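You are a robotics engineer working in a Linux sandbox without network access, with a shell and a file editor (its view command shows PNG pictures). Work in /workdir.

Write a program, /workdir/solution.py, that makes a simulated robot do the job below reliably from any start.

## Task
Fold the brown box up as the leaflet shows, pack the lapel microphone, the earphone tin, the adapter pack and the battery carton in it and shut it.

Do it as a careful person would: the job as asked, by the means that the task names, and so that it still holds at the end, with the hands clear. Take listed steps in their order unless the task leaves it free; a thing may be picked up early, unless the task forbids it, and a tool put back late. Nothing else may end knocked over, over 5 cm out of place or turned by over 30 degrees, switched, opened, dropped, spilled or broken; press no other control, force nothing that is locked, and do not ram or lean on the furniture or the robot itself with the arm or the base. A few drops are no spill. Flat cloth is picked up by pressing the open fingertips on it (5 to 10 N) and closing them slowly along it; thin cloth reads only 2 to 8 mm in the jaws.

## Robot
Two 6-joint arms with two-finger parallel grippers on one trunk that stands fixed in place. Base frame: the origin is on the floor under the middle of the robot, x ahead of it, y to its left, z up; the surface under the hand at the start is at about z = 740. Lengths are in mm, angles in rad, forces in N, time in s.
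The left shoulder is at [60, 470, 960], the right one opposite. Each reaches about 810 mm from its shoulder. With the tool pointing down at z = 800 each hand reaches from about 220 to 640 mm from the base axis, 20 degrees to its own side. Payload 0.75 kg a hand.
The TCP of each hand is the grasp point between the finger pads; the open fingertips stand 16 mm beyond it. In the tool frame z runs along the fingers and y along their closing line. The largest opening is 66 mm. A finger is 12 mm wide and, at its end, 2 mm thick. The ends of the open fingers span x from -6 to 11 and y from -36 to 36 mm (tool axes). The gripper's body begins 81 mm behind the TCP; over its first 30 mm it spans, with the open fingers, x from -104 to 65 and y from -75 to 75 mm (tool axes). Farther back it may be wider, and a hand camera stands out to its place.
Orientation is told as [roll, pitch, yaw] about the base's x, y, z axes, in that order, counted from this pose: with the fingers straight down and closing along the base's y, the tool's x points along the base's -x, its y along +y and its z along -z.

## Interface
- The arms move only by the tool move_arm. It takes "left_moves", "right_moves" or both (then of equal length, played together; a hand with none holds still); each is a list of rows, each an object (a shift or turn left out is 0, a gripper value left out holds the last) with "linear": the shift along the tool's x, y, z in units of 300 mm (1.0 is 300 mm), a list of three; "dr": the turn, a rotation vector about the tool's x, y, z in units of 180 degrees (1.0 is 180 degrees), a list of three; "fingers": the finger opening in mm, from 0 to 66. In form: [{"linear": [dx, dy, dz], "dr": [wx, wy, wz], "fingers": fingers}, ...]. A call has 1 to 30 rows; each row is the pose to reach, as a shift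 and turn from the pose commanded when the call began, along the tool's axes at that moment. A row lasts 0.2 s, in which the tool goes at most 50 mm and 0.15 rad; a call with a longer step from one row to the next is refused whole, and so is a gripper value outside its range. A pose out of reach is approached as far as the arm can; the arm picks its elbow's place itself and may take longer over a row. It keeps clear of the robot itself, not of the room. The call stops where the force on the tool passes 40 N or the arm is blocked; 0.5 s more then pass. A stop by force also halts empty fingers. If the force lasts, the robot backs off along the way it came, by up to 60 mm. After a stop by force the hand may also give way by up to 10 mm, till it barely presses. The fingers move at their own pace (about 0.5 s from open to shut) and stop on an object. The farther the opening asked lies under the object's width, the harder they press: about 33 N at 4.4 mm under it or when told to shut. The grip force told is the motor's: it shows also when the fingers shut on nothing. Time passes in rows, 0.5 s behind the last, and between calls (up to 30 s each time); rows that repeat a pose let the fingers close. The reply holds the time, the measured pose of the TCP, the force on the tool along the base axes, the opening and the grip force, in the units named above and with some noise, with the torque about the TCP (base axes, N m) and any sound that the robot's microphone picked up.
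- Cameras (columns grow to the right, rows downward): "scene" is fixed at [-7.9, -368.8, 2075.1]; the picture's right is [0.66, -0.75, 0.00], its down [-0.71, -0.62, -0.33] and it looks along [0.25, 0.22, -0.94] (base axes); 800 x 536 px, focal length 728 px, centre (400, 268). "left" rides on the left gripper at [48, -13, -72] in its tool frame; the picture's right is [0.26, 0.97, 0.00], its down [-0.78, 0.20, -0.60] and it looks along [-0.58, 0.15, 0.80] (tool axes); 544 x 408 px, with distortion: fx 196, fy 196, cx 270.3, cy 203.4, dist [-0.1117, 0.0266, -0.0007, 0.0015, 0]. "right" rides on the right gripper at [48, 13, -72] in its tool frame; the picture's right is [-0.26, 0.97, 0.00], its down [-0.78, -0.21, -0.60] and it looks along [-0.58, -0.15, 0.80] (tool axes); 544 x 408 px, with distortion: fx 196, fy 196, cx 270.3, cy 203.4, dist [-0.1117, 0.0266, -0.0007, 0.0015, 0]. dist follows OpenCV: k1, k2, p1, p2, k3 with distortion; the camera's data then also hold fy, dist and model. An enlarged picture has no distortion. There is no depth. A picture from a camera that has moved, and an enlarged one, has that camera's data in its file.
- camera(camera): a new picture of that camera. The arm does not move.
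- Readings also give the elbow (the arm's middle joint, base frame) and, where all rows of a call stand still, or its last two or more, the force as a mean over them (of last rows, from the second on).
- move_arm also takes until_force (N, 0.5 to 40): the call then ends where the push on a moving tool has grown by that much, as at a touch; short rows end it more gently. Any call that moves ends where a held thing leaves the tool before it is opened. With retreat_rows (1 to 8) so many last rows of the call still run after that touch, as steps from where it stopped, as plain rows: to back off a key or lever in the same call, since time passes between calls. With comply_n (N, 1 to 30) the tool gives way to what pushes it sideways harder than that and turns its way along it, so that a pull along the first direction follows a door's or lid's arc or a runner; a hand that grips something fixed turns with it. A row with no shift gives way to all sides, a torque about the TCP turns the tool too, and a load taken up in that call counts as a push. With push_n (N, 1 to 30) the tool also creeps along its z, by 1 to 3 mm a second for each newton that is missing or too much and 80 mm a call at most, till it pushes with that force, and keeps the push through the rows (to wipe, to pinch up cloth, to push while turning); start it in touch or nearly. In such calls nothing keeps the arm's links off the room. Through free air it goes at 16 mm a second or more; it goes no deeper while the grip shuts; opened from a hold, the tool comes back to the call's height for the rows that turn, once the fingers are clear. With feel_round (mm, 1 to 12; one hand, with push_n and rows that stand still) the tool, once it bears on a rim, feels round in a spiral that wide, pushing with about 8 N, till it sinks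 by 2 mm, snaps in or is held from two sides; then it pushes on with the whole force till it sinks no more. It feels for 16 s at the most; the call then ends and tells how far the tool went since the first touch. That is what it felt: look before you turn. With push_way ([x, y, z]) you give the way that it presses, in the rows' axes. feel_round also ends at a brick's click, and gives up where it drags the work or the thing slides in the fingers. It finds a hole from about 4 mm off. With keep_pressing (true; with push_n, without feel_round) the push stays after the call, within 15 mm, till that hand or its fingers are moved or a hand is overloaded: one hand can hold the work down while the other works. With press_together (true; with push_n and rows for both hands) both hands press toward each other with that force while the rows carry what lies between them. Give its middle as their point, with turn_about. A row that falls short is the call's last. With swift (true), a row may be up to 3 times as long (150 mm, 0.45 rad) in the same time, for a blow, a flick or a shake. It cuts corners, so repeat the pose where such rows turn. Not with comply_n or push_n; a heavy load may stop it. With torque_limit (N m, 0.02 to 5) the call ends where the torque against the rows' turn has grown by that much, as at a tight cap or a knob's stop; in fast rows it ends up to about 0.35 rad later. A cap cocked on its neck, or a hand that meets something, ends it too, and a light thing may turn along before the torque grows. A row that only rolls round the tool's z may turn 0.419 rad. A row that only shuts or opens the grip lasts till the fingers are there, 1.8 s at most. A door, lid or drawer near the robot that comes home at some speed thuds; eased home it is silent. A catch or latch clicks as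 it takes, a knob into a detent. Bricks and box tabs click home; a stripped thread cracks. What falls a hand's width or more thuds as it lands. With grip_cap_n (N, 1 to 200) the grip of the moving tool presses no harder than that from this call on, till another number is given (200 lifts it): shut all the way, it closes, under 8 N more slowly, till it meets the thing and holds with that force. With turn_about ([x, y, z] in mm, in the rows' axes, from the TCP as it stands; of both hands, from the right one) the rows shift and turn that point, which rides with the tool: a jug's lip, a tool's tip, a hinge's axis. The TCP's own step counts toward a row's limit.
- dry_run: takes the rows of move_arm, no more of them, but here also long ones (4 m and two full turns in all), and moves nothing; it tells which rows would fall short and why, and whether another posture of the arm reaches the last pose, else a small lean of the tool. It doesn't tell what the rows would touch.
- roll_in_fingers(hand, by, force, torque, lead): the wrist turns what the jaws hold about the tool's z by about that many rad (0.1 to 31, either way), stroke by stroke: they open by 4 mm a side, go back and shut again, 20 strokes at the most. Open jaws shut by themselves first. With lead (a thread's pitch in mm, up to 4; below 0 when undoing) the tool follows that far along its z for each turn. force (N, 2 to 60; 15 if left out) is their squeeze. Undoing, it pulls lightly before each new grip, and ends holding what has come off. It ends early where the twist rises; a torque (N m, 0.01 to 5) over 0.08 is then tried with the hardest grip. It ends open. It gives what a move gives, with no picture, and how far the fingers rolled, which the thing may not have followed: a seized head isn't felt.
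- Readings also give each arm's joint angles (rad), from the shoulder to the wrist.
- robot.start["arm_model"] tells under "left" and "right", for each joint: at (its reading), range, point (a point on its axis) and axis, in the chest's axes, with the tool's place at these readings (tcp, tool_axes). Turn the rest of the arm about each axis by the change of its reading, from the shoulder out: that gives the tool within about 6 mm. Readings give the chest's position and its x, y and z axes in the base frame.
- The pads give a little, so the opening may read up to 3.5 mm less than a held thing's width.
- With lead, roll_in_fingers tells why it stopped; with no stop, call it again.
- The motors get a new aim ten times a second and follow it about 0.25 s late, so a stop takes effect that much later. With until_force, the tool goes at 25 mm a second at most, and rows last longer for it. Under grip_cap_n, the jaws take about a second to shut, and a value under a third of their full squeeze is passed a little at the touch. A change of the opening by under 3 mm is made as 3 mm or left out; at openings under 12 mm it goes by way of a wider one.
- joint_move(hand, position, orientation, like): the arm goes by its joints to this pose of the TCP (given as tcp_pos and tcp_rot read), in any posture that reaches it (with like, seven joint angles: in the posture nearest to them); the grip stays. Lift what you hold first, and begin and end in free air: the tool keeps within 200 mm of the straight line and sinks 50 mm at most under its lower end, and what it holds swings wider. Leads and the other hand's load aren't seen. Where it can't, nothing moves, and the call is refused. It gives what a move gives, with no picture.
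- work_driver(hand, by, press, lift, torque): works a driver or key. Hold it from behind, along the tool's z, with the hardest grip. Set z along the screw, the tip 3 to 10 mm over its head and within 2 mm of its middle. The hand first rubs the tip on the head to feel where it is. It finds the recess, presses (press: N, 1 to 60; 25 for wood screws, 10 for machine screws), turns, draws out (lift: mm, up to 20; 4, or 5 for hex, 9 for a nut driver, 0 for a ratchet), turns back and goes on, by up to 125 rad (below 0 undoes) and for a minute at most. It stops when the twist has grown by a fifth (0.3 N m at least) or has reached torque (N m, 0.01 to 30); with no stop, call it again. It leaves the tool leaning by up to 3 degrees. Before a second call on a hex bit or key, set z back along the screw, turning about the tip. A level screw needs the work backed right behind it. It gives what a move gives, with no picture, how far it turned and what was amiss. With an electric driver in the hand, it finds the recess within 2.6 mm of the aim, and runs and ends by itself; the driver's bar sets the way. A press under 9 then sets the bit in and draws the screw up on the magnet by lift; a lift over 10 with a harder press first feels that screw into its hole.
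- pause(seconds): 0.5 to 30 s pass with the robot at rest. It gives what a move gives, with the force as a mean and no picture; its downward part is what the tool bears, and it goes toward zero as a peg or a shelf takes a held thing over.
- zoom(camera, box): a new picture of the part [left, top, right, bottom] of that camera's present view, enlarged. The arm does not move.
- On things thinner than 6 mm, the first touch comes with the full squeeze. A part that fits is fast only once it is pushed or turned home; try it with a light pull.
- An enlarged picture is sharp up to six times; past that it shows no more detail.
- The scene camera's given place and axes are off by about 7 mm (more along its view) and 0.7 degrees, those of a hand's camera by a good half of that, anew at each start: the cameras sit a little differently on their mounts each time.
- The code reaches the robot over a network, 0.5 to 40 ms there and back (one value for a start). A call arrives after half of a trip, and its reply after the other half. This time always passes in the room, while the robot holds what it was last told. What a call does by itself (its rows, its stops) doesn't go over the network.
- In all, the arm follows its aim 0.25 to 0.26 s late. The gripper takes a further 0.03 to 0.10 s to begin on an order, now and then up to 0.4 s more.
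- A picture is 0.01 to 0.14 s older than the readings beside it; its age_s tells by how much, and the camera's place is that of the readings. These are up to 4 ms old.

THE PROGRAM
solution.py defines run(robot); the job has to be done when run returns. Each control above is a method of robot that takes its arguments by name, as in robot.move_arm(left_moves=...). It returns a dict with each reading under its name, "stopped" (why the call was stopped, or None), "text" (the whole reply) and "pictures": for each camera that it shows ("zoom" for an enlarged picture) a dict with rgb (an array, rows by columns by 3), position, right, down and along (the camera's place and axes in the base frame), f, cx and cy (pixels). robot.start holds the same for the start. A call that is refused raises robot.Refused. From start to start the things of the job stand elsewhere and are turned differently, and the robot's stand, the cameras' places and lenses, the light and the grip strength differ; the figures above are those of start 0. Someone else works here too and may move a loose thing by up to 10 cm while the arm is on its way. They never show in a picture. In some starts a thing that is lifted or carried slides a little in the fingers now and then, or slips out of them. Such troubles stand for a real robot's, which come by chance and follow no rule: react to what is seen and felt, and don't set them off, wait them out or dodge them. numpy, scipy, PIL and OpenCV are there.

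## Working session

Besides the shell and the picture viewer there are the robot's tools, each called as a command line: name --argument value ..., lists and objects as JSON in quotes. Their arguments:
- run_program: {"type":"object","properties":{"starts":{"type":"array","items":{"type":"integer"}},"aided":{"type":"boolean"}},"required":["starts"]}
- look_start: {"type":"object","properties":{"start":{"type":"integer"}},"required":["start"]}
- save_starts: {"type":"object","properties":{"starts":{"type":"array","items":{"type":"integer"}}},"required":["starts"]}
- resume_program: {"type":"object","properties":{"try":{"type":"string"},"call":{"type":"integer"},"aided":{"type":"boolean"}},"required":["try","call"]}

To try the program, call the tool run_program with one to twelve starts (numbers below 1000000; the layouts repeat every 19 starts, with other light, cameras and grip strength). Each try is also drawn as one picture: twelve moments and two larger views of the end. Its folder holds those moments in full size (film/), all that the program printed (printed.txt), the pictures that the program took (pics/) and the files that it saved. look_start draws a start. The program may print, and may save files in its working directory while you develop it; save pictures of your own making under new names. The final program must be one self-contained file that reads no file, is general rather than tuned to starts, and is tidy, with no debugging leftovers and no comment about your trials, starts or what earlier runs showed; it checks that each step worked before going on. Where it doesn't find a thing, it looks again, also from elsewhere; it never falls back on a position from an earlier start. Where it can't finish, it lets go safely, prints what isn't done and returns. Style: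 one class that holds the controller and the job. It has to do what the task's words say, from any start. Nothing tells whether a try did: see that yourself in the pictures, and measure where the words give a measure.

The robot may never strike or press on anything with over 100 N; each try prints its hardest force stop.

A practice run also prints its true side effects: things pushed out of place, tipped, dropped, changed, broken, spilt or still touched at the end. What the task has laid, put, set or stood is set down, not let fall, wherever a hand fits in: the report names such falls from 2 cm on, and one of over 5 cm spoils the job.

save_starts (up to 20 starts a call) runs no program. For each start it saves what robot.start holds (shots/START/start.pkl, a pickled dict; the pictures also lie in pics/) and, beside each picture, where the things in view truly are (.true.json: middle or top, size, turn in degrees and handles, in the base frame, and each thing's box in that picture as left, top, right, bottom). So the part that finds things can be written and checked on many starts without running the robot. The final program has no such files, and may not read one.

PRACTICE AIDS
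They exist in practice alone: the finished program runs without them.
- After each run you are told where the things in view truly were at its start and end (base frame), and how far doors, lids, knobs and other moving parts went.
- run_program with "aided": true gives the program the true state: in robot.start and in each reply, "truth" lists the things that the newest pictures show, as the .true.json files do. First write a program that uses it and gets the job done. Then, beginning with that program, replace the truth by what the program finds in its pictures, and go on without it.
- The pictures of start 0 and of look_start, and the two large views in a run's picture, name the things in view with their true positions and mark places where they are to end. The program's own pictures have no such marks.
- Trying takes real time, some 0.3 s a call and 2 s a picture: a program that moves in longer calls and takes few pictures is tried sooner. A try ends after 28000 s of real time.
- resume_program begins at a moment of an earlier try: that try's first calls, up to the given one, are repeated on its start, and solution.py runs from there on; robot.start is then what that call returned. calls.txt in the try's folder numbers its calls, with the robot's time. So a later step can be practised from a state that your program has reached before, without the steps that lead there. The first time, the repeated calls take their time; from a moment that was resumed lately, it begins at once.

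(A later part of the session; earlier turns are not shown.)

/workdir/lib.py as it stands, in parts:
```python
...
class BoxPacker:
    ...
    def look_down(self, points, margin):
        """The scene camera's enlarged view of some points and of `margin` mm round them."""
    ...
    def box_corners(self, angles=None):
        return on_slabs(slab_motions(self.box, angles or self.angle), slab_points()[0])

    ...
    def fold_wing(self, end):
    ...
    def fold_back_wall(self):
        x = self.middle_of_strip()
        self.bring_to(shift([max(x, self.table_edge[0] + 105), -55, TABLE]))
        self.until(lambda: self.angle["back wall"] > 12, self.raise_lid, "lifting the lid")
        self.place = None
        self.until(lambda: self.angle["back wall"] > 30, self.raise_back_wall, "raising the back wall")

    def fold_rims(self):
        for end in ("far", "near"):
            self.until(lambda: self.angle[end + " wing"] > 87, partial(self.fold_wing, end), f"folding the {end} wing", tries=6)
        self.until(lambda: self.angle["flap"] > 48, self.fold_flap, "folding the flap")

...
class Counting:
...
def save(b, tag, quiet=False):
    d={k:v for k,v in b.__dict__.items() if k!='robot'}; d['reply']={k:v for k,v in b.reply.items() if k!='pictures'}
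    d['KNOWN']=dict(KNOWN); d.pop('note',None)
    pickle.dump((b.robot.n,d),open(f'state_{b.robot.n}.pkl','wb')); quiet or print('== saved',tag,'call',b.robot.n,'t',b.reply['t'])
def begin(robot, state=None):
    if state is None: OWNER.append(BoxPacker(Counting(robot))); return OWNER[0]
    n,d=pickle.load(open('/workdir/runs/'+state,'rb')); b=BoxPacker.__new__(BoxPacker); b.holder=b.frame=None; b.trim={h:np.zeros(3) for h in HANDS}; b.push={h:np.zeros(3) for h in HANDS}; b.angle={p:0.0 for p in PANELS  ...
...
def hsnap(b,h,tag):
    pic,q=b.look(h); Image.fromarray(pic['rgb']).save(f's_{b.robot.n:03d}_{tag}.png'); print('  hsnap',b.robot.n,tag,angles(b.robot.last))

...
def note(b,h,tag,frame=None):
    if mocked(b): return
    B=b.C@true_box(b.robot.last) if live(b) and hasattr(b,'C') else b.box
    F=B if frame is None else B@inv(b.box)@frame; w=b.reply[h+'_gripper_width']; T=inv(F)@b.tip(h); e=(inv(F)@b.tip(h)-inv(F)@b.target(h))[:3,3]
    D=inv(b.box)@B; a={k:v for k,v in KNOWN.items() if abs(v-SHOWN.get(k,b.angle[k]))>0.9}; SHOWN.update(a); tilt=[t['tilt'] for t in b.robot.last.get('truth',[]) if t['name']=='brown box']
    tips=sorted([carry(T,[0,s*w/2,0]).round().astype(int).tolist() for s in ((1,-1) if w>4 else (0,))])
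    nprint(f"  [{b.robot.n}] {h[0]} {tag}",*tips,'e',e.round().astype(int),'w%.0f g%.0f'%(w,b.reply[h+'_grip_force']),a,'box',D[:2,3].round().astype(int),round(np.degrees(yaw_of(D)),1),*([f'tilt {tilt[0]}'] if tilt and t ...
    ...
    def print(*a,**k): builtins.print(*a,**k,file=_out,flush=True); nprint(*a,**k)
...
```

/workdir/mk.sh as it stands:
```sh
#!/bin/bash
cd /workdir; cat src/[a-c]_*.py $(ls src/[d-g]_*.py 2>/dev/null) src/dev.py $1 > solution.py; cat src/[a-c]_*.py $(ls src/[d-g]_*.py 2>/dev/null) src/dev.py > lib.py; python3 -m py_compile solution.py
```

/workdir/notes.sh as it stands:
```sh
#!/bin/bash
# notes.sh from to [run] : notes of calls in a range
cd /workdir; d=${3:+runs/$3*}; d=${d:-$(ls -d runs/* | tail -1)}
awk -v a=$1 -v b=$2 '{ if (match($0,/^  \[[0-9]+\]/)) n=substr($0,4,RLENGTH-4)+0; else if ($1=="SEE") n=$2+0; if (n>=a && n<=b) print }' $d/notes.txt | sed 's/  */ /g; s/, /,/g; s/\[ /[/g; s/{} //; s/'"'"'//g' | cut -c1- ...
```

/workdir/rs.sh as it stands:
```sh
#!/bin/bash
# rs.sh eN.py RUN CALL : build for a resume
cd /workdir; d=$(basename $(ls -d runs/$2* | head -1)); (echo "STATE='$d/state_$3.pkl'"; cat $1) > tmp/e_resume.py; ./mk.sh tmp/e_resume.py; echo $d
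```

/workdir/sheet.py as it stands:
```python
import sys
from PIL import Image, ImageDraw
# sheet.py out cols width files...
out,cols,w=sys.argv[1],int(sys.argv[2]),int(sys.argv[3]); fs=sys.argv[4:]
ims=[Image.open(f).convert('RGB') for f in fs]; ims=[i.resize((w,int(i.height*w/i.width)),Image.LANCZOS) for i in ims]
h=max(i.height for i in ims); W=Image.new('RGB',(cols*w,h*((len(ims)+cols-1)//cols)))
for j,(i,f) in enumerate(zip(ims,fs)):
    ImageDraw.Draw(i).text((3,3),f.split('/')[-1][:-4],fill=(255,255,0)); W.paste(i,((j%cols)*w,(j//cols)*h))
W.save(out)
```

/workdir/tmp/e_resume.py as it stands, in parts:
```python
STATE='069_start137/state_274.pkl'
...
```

View /workdir/tmp/a.png

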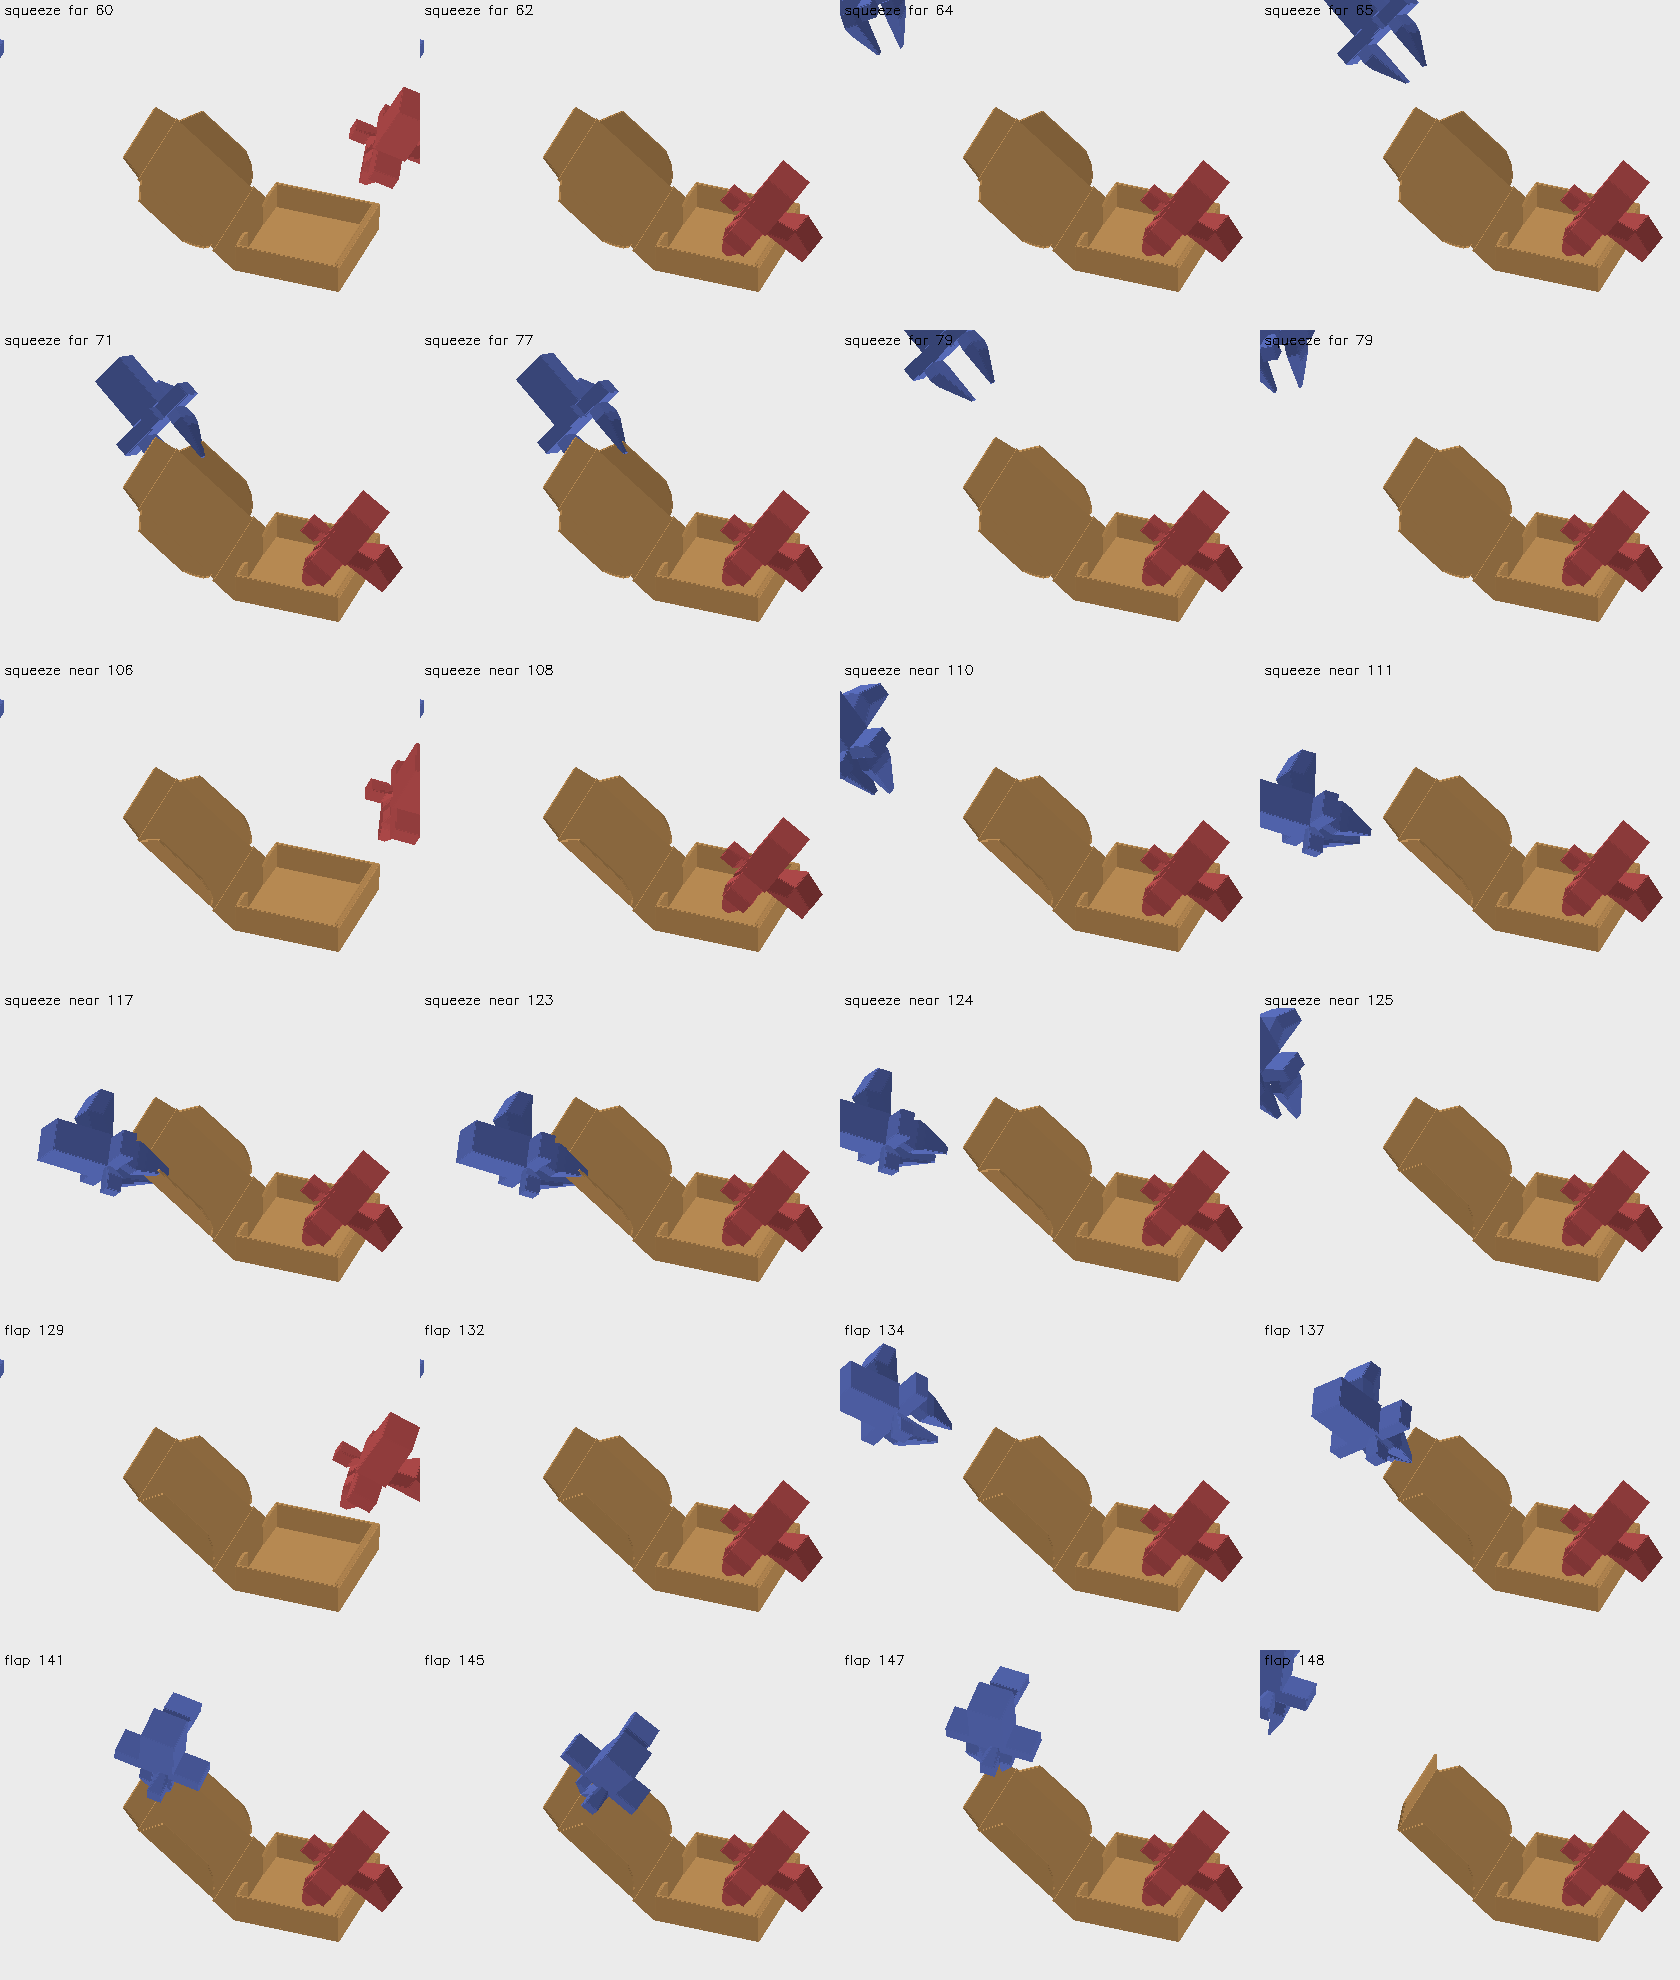

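```bash
cd /workdir && cat > e22.py <<'E'
def run(robot):
    b=begin(robot,STATE)
    try:
        b.fold_back_wall(); save(b,'wall'); b.fold_rims(); save(b,'rims')
    except GiveUp as e: print('GIVEUP',e)
E
./rs.sh e22.py 071_start158 435
```

```text
071_start158
```

resume_program --try "071_start158" --call 435 --aided true

```text
start 158: the program ran to its end; ended at 1170 s after 226 calls; force stops 0; side effects: none; picture: runs/073_start158/film.png
truly, at the start (base frame, mm): brown box middle [469.0, -11.0, 741.0], turned -10.0 degrees; lapel microphone middle [556.0, -283.0, 754.0], turned -93.0 degrees; brown box inside top [469.0, -9.0, 743.0], turned -10.0 degrees; earphone tin middle [476.0, -273.0, 754.0], turned -96.0 degrees; adapter pack middle [401.0, -265.0, 754.0], turned -99.0 degrees; battery carton middle [335.0, -257.0, 753.0], turned -92.0 degrees; brown box left side middle [349.0, 11.0, 741.0], turned to 0.0 degrees (shut 90.0, open 0.0); brown box left front ear middle [329.0, -105.0, 741.0], turned to -0.0 degrees (shut 90.0, open 0.0); brown box left back ear middle [370.0, 124.0, 741.0], turned to 0.0 degrees (shut 90.0, open 0.0); goods tray middle [449.0, -270.0, 745.0], turned -96.0 degrees; brown box inner wall middle [438.0, -180.0, 741.0], turned to 0.0 degrees (shut 90.0, open 0.0); brown box front wall middle [448.0, -125.0, 741.0], turned to -0.0 degrees (shut 90.0, open 0.0); brown box wall top middle [443.0, -153.0, 741.0], turned to -0.0 degrees (shut 90.0, open 0.0); brown box back wall middle [489.0, 104.0, 741.0], turned to -0.0 degrees (shut 90.0, open 0.0); brown box left lid wing middle [400.0, 236.0, 741.0], turned to 0.0 degrees (shut 90.0, open 0.0); brown box right side middle [588.0,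 -32.0, 741.0], turned to 0.0 degrees (shut 90.0, open 0.0)
truly, at the end (base frame, mm): brown box middle [436.0, -54.0, 741.0], turned -1.0 degrees; lapel microphone middle [556.0, -283.0, 754.0], turned -93.0 degrees; brown box inside top [436.0, -52.0, 743.0], turned -1.0 degrees; earphone tin middle [476.0, -273.0, 754.0], turned -96.0 degrees; adapter pack middle [401.0, -265.0, 754.0], turned -99.0 degrees; battery carton middle [335.0, -257.0, 753.0], turned -92.0 degrees; brown box lid flap middle [440.0, 222.0, 899.0], turned to 0.6 degrees (shut 90.0, open 0.0); goods tray middle [449.0, -270.0, 745.0], turned -96.0 degrees; brown box left lid wing middle [328.0, 146.0, 831.0], turned to 0.2 degrees (shut 90.0, open 0.0); brown box lid middle [439.0, 142.0, 829.0], turned to 1.9 degrees (shut 90.0, open 0.0)
truly, parts that move: brown box left side turns from 90 (shut) to 0 (open) degrees: 0 at the start, 0 to 158.5 on the way, 89.5 at the end; brown box left front ear turns from 90 (shut) to 0 (open) degrees: -0 at the start, -70.6 to 142.6 on the way, 89.6 at the end; brown box left back ear turns from 90 (shut) to 0 (open) degrees: 0 at the start, -70.6 to 144.8 on the way, 86 at the end; brown box inner wall turns from 90 (shut) to 0 (open) degrees: 0 at the start, -0.6 to 103.2 on the way, 98.3 at the end; brown box front wall turns from 90 (shut) to 0 (open) degrees: -0 at the start, -0.2 to 90.7 on the way, 89.5 at the end; brown box wall top turns from 90 (shut) to 0 (open) degrees: -0 at the start, -0 to 97.9 on the way, 80.8 at the end; brown box back wall turns from 90 (shut) to 0 (open) degrees: -0 at the start, -0 to 90 on the way, 38.9 at the end; brown box left lid wing turns from 90 (shut) to 0 (open) degrees: 0 at the start, 0 to 0.3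 on the way, 0.2 at the end
```

```bash
cd /workdir && ./outs.sh 1; ./notes.sh 435 560 | grep -v ^SEE | head -90
```

```text
== runs/073_start158
  raise_lid 435 -> 430 -55 -0.8 {front wall: 90, wall top: 80, inner wall: 99, back wall: 17, near side: 90, near front ear: 90, near back ear: 85, far side: 90, far front ear: 90, far back ear: 88} 
  raise_back_wall 462 -> 431 -56 -1.2 {back wall: 40} 
    == saved wall call 479 t 836.5
  fold_wing_far 479 -> 431 -54 -1.2 {far wing: 71} 
    easiest left (1, 68) -3.8
  fold_wing_far 508 -> 431 -56 -1.2  
    easiest left (1, 68) -4.2
  fold_wing_far 539 -> 432 -55 -1.2  
    easiest left (1, 68) -5.1
  fold_wing_far 570 -> 432 -55 -1.2  
    easiest left (1, 68) -5.2
  fold_wing_far 600 -> 432 -54 -1.0  
    easiest left (1, 68) -4.9
  fold_wing_far 630 -> 432 -54 -1.0  
    GIVEUP folding the far wing didnt work
  steps 8 slides 0
 [445] r pinched [-96,5,25] e [0 -1 -2] w2 g16 {near side: 88.9} box [0 -1] -0.2
 [446] r up [-96,7,33] e [1 -3 -5] w2 g17 {back wall: 5.0} box [0 -1] -0.4 tilt 5
 [447] r up [-95,10,41] e [1 -5 -8] w2 g17 {back wall: 10.0} box [0 -1] -0.4 tilt 10
 [448] r up [-95,12,49] e [1 -7 -9] w2 g17 {back wall: 15.9} box [0 2] -0.1 tilt 16
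 [449] r up [-95,16,60] e [1 -7 -7] w2 g17 {back wall: 23.7} box [0 6] -0.1 tilt 24
 [450] r up [-95,19,69] e [1 -7 -5] w2 g17 {back wall: 31.0} box [0 12] -0.1 tilt 31
 [451] r up [-95,23,76] e [1 -7 -4] w2 g17 {back wall: 38.4} box [0 18] -0.1 tilt 38
 [452] r up [-95,26,83] e [1 -4 -2] w2 g17 {near back ear: 86.3,back wall: 47.2,far back ear: 94.7} box [0 28] -0.1 tilt 47
 [453] r held [-95,27,84] e [2 -2 -2] w2 g16 box [0 29] -0.1 tilt 48
 [454] r back [-95,14,53] e [1 3 5] w2 g16 {back wall: 18.0,far back ear: 88.4} box [0 3] -0.1 tilt 18
 [458] r open [-111,4,25] [-81,4,25] e [0 -1 -2] w30 g0 {lid: -1.0} box [0 -1] -0.5
STEP raise_back_wall 462
 easiest right (32,np.int64(85)) 13.2
 [472] l up [-34,66,193] [32,68,194] e [0 2 -4] w66 g0 {near back ear: 89.5,back wall: 89.0,lid: 12.7} box [1 -2] -1.0
 [473] l held [-33,66,194] [33,67,194] e [2 2 -4] w66 g0 {back wall: 90.0,lid: 11.6} box [1 -2] -1.0
== saved wall call 479 t 836.5
STEP fold_wing_far 479
 easiest right (32,np.int64(85)) 13.0
 easiest left (-1,80) 11.1
 [489] l round [29,56,-20] [29,56,21] e [1 1 1] w41 g0 {near back ear: 86.0,back wall: 38.5,lid: 1.8} box [0 0] -0.5
 [490] l pinched [29,56,0] e [1 1 1] w2 g33 {back wall: 40.2} box [0 0] -0.5
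 [491] l at 13 [29,56,5] e [2 1 -1] w2 g33 {far wing: 11.2} box [0 0] -0.5
 [492] l at 27 [27,56,12] e [2 1 0] w2 g32 {far wing: 23.5} box [0 0] -0.5
 [493] l at 40 [23,56,19] e [2 1 0] w2 g33 {far wing: 37.3} box [0 0] -0.5
 [494] l at 53 [18,56,24] e [2 1 1] w2 g33 {far wing: 50.3} box [0 0] -0.6
 [495] l at 67 [12,56,27] e [1 1 0] w2 g33 {far wing: 64.0} box [0 0] -0.6
 [496] l at 80 [5,56,30] e [1 1 1] w2 g33 {far wing: 77.9} box [0 0] -0.6
 [497] l at 93 [-3,55,31] e [1 1 2] w2 g33 {far wing: 91.3} box [0 0] -0.6
 [498] l at 107 [-10,56,30] e [1 1 2] w2 g33 {far wing: 104.3} box [0 0] -0.7
 [499] l at 120 [-17,55,28] e [1 0 3] w2 g33 {far wing: 117.9} box [0 0] -0.7
 [500] l held [-17,56,28] e [0 1 3] w2 g33 box [0 0] -0.7
 [502] l open [-2,56,34] [21,56,25] e [1 1 2] w24 g0 {far wing: 69.2} box [0 0] -0.6
STEP fold_wing_far 508
 easiest right (32,np.int64(85)) 13.0
 easiest left (1,68) -3.8
 [519] l beside [7,50,-18] [21,50,20] e [0 0 0] w41 g0 {back wall: 38.3,lid: 0.1} box [0 -2] -0.4
 [520] l at 66 [3,51,-18] [19,51,23] e [1 1 -1] w44 g0 box [0 -2] -0.4
 [521] l at 76 [-1,52,-20] [15,52,24] e [2 2 -2] w47 g0 box [0 -2] -0.4
 [522] l at 85 [-7,52,-18] [10,52,26] e [2 2 -3] w47 g0 box [0 -2] -0.4
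 [523] l at 94 [-13,52,-15] [3,52,26] e [1 2 -3] w44 g0 {lid: 2.2} box [0 -2] -0.5
 [524] l at 104 [-17,52,-11] [-3,52,27] e [1 2 -3] w41 g0 box [0 -2] -0.5
 [525] l at 113 [-22,51,-7] [-10,51,27] e [0 1 -2] w36 g0 box [0 -2] -0.5
 [526] l at 122 [-25,50,-6] [-13,50,24] e [1 0 -2] w33 g0 box [0 -2] -0.5
 [527] l at 132 [-29,50,-5] [-19,50,23] e [1 0 -1] w30 g0 box [0 -2] -0.5
 [528] l at 141 [-33,50,-5] [-24,50,19] e [0 0 -1] w26 g0 box [0 -2] -0.5
 [529] l at 151 [-35,51,-6] [-27,51,15] e [0 1 -1] w22 g0 box [0 -2] -0.5
 [530] l at 160 [-34,51,-3] [-29,50,11] e [1 1 1] w16 g0 box [0 -2] -0.5
 [531] l held [-33,51,-3] [-28,51,12] e [1 2 1] w16 g0 box [0 -2] -0.2
 [532] l back [3,50,-19] [19,50,24] e [0 0 -1] w45 g0 box [0 -2] -0.2
STEP fold_wing_far 539
 easiest right (32,np.int64(85)) 13.0
 easiest left (1,68) -4.2
 [550] l beside [8,48,-16] [22,48,23] e [0 0 0] w41 g0 box [0 0] -0.2
 [551] l at 67 [3,48,-18] [18,48,24] e [1 0 -2] w45 g0 box [0 0] -0.2
 [552] l at 76 [-2,49,-18] [15,49,27] e [2 1 -1] w48 g0 box [0 0] -0.2
 [553] l at 85 [-6,49,-16] [10,49,29] e [2 1 -2] w48 g0 box [0 0] -0.2
 [554] l at 95 [-11,49,-12] [4,49,31] e [2 1 -1] w45 g0 box [0 0] -0.2
 [555] l at 104 [-17,50,-8] [-2,50,30] e [1 2 -1] w41 g0 box [0 0] -0.2
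 [556] l at 113 [-21,50,-5] [-8,50,29] e [0 2 -1] w36 g0 box [0 0] -0.2
 [557] l at 123 [-24,50,-4] [-13,50,26] e [1 2 -2] w33 g0 box [0 0] -0.2
 [558] l at 132 [-29,50,-4] [-18,50,24] e [1 2 -2] w30 g0 box [0 0] -0.2
 [559] l at 141 [-32,50,-4] [-23,50,20] e [0 2 -2] w26 g0 box [0 0] -0.2
 [560] l at 151 [-36,49,-3] [-28,49,16] e [-1 1 -1] w21 g0 box [0 0] -0.2
```

```bash
cd /workdir && python3 sheet.py tmp/a.png 2 800 runs/073_start158/s_*_raise_back_wall.png runs/073_start158/s_508* runs/073_start158/s_539* runs/073_start158/s_661*; grep SEE runs/073_start158/out.txt | sed "s/'front wall.*'inner wall': 99.0,//" | cut -c1-330
```

```text
SEE 462 raise_lid [430. -55.] -0.8 { 'back wall': 16.8, 'near side': 90.0, 'near front ear': 89.5, 'near back ear': 84.7, 'far side': 90.0, 'far front ear': 89.5, 'far back ear': 88.0} |  
SEE 479 raise_back_wall [431. -56.] -1.2 { 'back wall': 40.5, 'near side': 90.0, 'near front ear': 89.5, 'near back ear': 84.7, 'far side': 90.0, 'far front ear': 89.5, 'far back ear': 88.8} |  
SEE 508 fold_wing_far [431. -54.] -1.2 { 'back wall': 39.7, 'near side': 90.0, 'near front ear': 89.5, 'near back ear': 86.5, 'far side': 90.0, 'far front ear': 89.5, 'far back ear': 90.0, 'far wing': 70.8} |  
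SEE 539 fold_wing_far [431. -56.] -1.2 { 'back wall': 40.4, 'near side': 90.0, 'near front ear': 89.5, 'near back ear': 84.4, 'far side': 90.0, 'far front ear': 89.5, 'far back ear': 87.9, 'far wing': 71.5} |  
SEE 570 fold_wing_far [432. -55.] -1.2 { 'back wall': 40.8, 'near side': 90.0, 'near front ear': 89.5, 'near back ear': 84.6, 'far side': 90.0, 'far front ear': 89.5, 'far back ear': 88.5, 'far wing': 71.5} |  
SEE 600 fold_wing_far [432. -55.] -1.2 { 'back wall': 41.1, 'near side': 90.0, 'near front ear': 89.5, 'near back ear': 85.0, 'far side': 90.0, 'far front ear': 89.5, 'far back ear': 88.3, 'far wing': 71.9} |  
SEE 630 fold_wing_far [432. -54.] -1.0 { 'back wall': 41.3, 'near side': 90.0, 'near front ear': 89.5, 'near back ear': 85.5, 'far side': 90.0, 'far front ear': 89.5, 'far back ear': 89.0, 'far wing': 71.4} |  
SEE 661 fold_wing_far [432. -54.] -1.0 { 'back wall': 41.3, 'near side': 90.0, 'near front ear': 89.5, 'near back ear': 85.9, 'far side': 90.0, 'far front ear': 89.5, 'far back ear': 89.4, 'far wing': 71.9} |  
```

View /workdir/tmp/a.png

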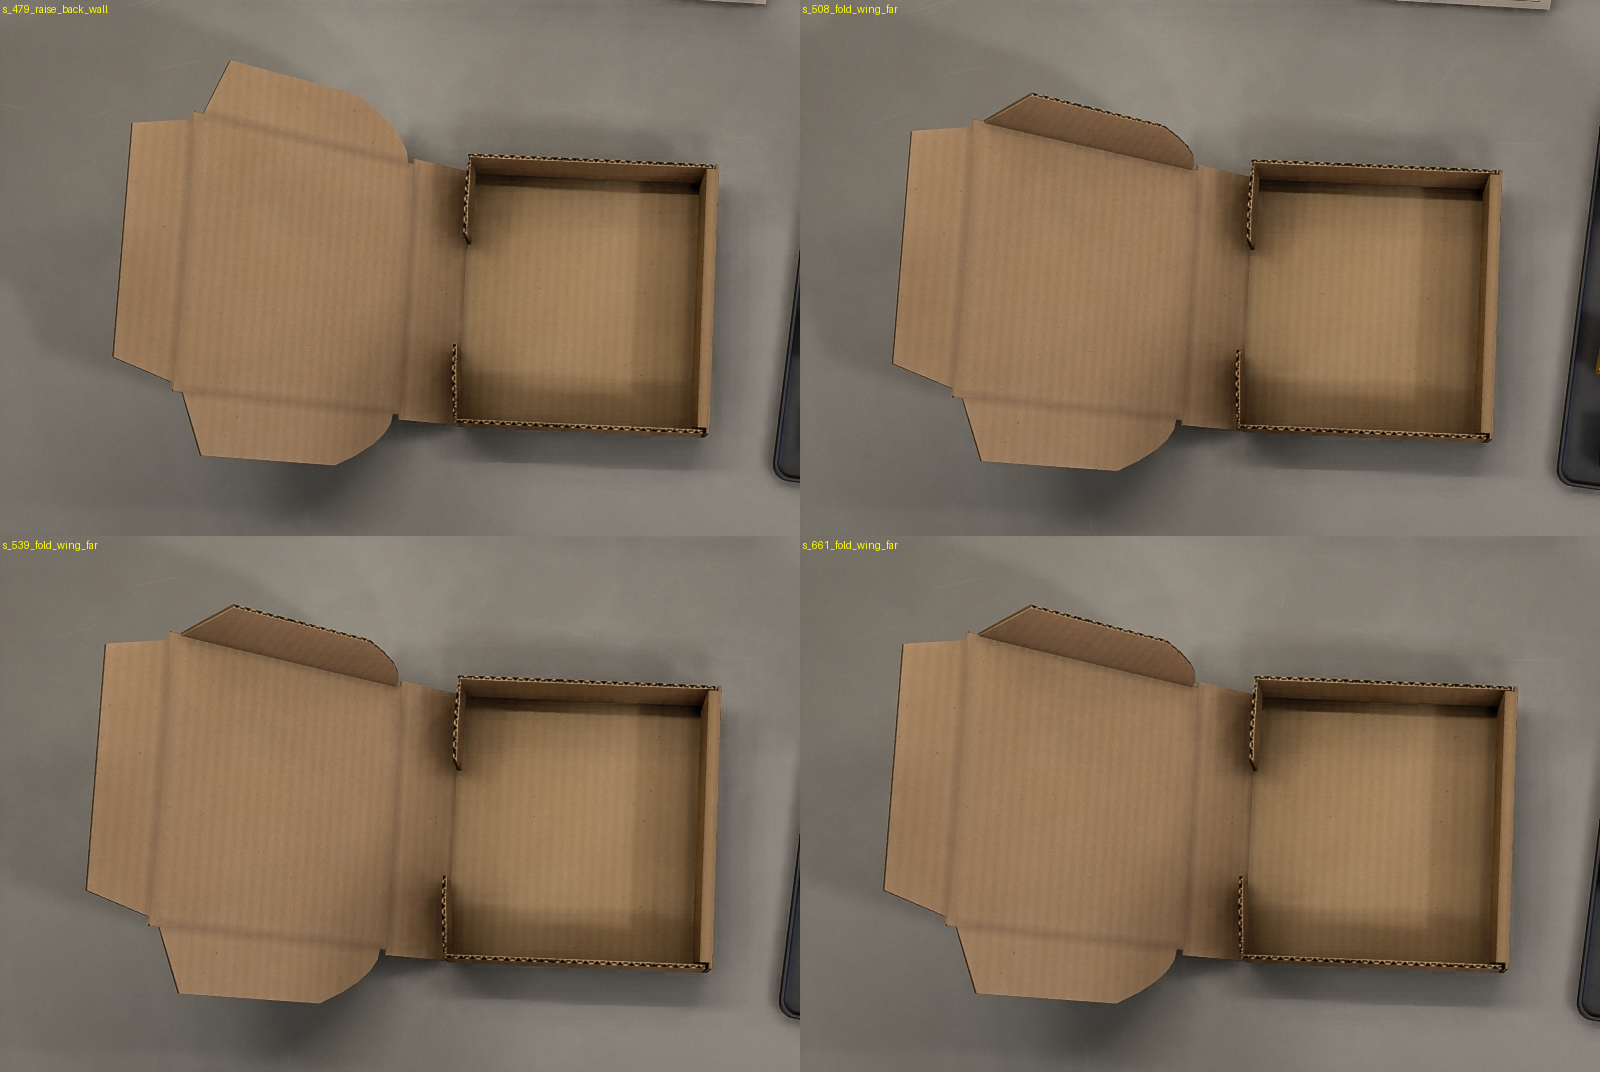

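```bash
cd /workdir && grep -E "squeezed|held" runs/071_start158/notes.txt | cut -c1-170 | head -14; cat > e23.py <<'E'
def run(robot):
    b=begin(robot,STATE)
    def n2(h,tag,frame=None):
        if tag in ('beside','at 85','at 113','at 141','held'):
            Image.fromarray(b.look_down(b.box_corners(),20)['rgb']).save(f's_{b.robot.n}_z.png'); hsnap(b,'left',tag)
        note(b,h,tag,frame)
    b.note=n2
    b.fold_wing('far')
E
./rs.sh e23.py 073_start158 508
```

```text
  [142] l held [-95, 2, 33] [-32, 3, 16] e [-3  0  0] w66 g0 {} box [1 2] -0.4
  [176] l held [-95, -5, 30] [-31, -10, 14] e [-5 -2 -3] w66 g0 {'far back ear': -66.3, 'far side': 158.5, 'far front ear': -71.2} box [-2  4] 1.9
  [201] r squeezed 27.6 [-96, -61, 17] [-69, -61, 17] e [ 2 -2 -2] w28 g0 {'near front ear': 141.1} box [1 1] 0.2
  [202] r held [-96, -59, 17] [-69, -59, 17] e [ 2  0 -1] w27 g0 {'near front ear': 142.6} box [1 1] 0.2
  [227] r squeezed 31.5 [73, -61, 17] [103, -61, 26] e [ 3 -4 -1] w32 g0 {'far front ear': 142.9} box [0 0] -0.2
  [228] r held [73, -60, 16] [103, -60, 26] e [ 3 -3 -1] w32 g1 {} box [0 0] -0.3
  [253] l squeezed 27.3 [-99, 61, 19] [-72, 61, 19] e [1 4 0] w27 g1 {'near back ear': 142.3} box [ 2 -1] -0.6
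  [254] l held [-99, 58, 20] [-72, 58, 20] e [1 1 0] w27 g0 {'near back ear': 144.8} box [ 2 -1] -0.6
  [277] l squeezed 27.4 [72, 59, 22] [100, 60, 22] e [2 2 2] w28 g0 {'far back ear': 148.7, 'far side': 89.5} box [0 0] -0.1
  [278] l held [72, 58, 22] [100, 58, 22] e [2 1 3] w28 g0 {'far back ear': 149.6} box [0 0] -0.2
  [344] r held [-68, -2, 92] [-19, -2, 51] e [ 1 -2  0] w64 g0 {'wall top': 86.9, 'inner wall': 20.4} box [0 0] -0.1
  [382] r held [-10, 4, 5] [-1, 3, 6] e [-1 -1  2] w9 g33 {} box [1 0] 0.2
  [566] l held [-91, -3, 29] [-28, -4, 12] e [-4 -3 -1] w66 g0 {'far wing': 163.2} box [1 1] 0.5
  [599] l held [-77, -5, 29] [-13, -1, 12] e [ 0 -1 -2] w66 g0 {'near wing': 151.5} box [-4 -4] -3.0
073_start158
```

resume_program --try "073_start158" --call 508 --aided true

```text
start 158: the program ran to its end; ended at 948 s after 38 calls; force stops 0; side effects: none; picture: runs/074_start158/film.png
truly, at the start (base frame, mm): brown box middle [469.0, -11.0, 741.0], turned -10.0 degrees; lapel microphone middle [556.0, -283.0, 754.0], turned -93.0 degrees; brown box inside top [469.0, -9.0, 743.0], turned -10.0 degrees; earphone tin middle [476.0, -273.0, 754.0], turned -96.0 degrees; adapter pack middle [401.0, -265.0, 754.0], turned -99.0 degrees; battery carton middle [335.0, -257.0, 753.0], turned -92.0 degrees; brown box left side middle [349.0, 11.0, 741.0], turned to 0.0 degrees (shut 90.0, open 0.0); brown box left front ear middle [329.0, -105.0, 741.0], turned to -0.0 degrees (shut 90.0, open 0.0); brown box left back ear middle [370.0, 124.0, 741.0], turned to 0.0 degrees (shut 90.0, open 0.0); goods tray middle [449.0, -270.0, 745.0], turned -96.0 degrees; brown box inner wall middle [438.0, -180.0, 741.0], turned to 0.0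 degrees (shut 90.0, open 0.0); brown box front wall middle [448.0, -125.0, 741.0], turned to -0.0 degrees (shut 90.0, open 0.0); brown box wall top middle [443.0, -153.0, 741.0], turned to -0.0 degrees (shut 90.0, open 0.0); brown box back wall middle [489.0, 104.0, 741.0], turned to -0.0 degrees (shut 90.0, open 0.0); brown box left lid wing middle [400.0, 236.0, 741.0], turned to 0.0 degrees (shut 90.0, open 0.0); brown box right side middle [588.0, -32.0, 741.0], turned to 0.0 degrees (shut 90.0, open 0.0)
truly, at the end (base frame, mm): brown box middle [435.0, -55.0, 741.0], turned -1.0 degrees; lapel microphone middle [556.0, -283.0, 754.0], turned -93.0 degrees; brown box inside top [435.0, -53.0, 743.0], turned -1.0 degrees; earphone tin middle [476.0, -273.0, 754.0], turned -96.0 degrees; adapter pack middle [401.0, -265.0, 754.0], turned -99.0 degrees; battery carton middle [335.0, -257.0, 753.0], turned -92.0 degrees; brown box lid flap middle [439.0, 222.0, 898.0], turned to 0.6 degrees (shut 90.0, open 0.0); goods tray middle [449.0, -270.0, 745.0], turned -96.0 degrees; brown box left lid wing middle [327.0, 145.0, 831.0], turned to 0.3 degrees (shut 90.0, open 0.0); brown box lid middle [438.0, 141.0, 828.0], turned to 1.8 degrees (shut 90.0, open 0.0)
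truly, parts that move: brown box left side turns from 90 (shut) to 0 (open) degrees: 0 at the start, 0 to 90 on the way, 89.6 at the end; brown box left front ear turns from 90 (shut) to 0 (open) degrees: -0 at the start, -0 to 89.6 on the way, 89.6 at the end; brown box left back ear turns from 90 (shut) to 0 (open) degrees: 0 at the start, 0 to 89.6 on the way, 86 at the end; brown box inner wall turns from 90 (shut) to 0 (open) degrees: 0 at the start, 0 to 98.8 on the way, 98.5 at the end; brown box front wall turns from 90 (shut) to 0 (open) degrees: -0 at the start, -0 to 89.5 on the way, 89.5 at the end; brown box wall top turns from 90 (shut) to 0 (open) degrees: -0 at the start, -0 to 80.6 on the way, 80.6 at the end; brown box back wall turns from 90 (shut) to 0 (open) degrees: -0 at the start, -0 to 90 on the way, 38.6 at the end; brown box left lid wing turns from 90 (shut) to 0 (open) degrees: 0 at the start, 0 to 0.3 on the way, 0.3 at the end
```

```bash
cd /workdir && ./notes.sh 500 600 | head -30; python3 sheet.py tmp/a.png 4 480 runs/074_start158/s_*
```

```text
 [519] l beside [6,50,-18] [21,50,20] e [0 0 -1] w41 g0 {back wall: 38.3,far back ear: 88.9,far wing: 69.2} box [0 -2] -0.5
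 [520] l at 66 [2,50,-18] [18,50,23] e [1 0 -1] w44 g0 box [0 -2] -0.5
 [521] l at 76 [-2,51,-20] [15,51,24] e [2 1 -3] w47 g0 {back wall: 40.7} box [0 -2] -0.5
 hsnap 524 at 85 {far wing: 69.2,near side: 89.6,inner wall: 98.5,front wall: 89.5,wall top: 80.5,near front ear: 89.6,flap: 0.7,near back ear: 86.2,far front ear: 89.6,far side: 90.0}
 [524] l at 85 [-6,51,-18] [10,51,26] e [2 1 -2] w47 g0 {lid: 1.5} box [0 -2] -0.5
 [525] l at 94 [-10,52,-14] [5,51,27] e [3 2 -2] w44 g0 box [0 -2] -0.5
 [526] l at 104 [-15,51,-10] [-1,51,28] e [2 1 -2] w41 g0 {lid: 2.5} box [0 -1] -0.4
 hsnap 529 at 113 {near side: 89.6,inner wall: 98.5,far wing: 69.2,front wall: 89.5,wall top: 80.5,flap: 0.7,lid: 2.9,near back ear: 86.6,far side: 90.0,back wall: 49.1}
 [529] l at 113 [-20,51,-7] [-7,51,27] e [1 2 -2] w37 g0 {back wall: 49.1} box [0 -2] -0.4
 [530] l at 122 [-25,51,-6] [-13,51,26] e [1 2 -2] w34 g0 box [0 -2] -0.4
 [531] l at 132 [-29,51,-6] [-18,51,23] e [0 1 -1] w31 g0 box [0 -2] -0.4
 hsnap 534 at 141 {near side: 89.6,inner wall: 98.5,far wing: 69.2,front wall: 89.5,wall top: 80.5,flap: 0.7,lid: 2.9,near back ear: 86.5,far side: 90.0,back wall: 47.8}
 [534] l at 141 [-32,50,-6] [-23,50,18] e [1 0 -2] w26 g0 {back wall: 47.8} box [0 -2] -0.4
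 [535] l at 151 [-33,50,-5] [-26,50,15] e [1 0 -1] w22 g0 box [0 -1] -0.2
 [536] l at 160 [-34,49,-4] [-28,49,11] e [1 0 0] w16 g0 {back wall: 46.2} box [0 -1] -0.2
 hsnap 539 held {near side: 89.6,inner wall: 98.5,far wing: 69.2,front wall: 89.5,wall top: 80.6,flap: 0.7,lid: 2.8,near back ear: 86.3,far side: 90.0,back wall: 46.3}
 [539] l held [-34,51,-3] [-29,51,12] e [1 1 1] w16 g0 box [0 -2] -0.4
 [540] l back [2,48,-19] [18,48,23] e [0 -2 -1] w45 g0 {back wall: 39.1} box [0 -2] -0.4
```

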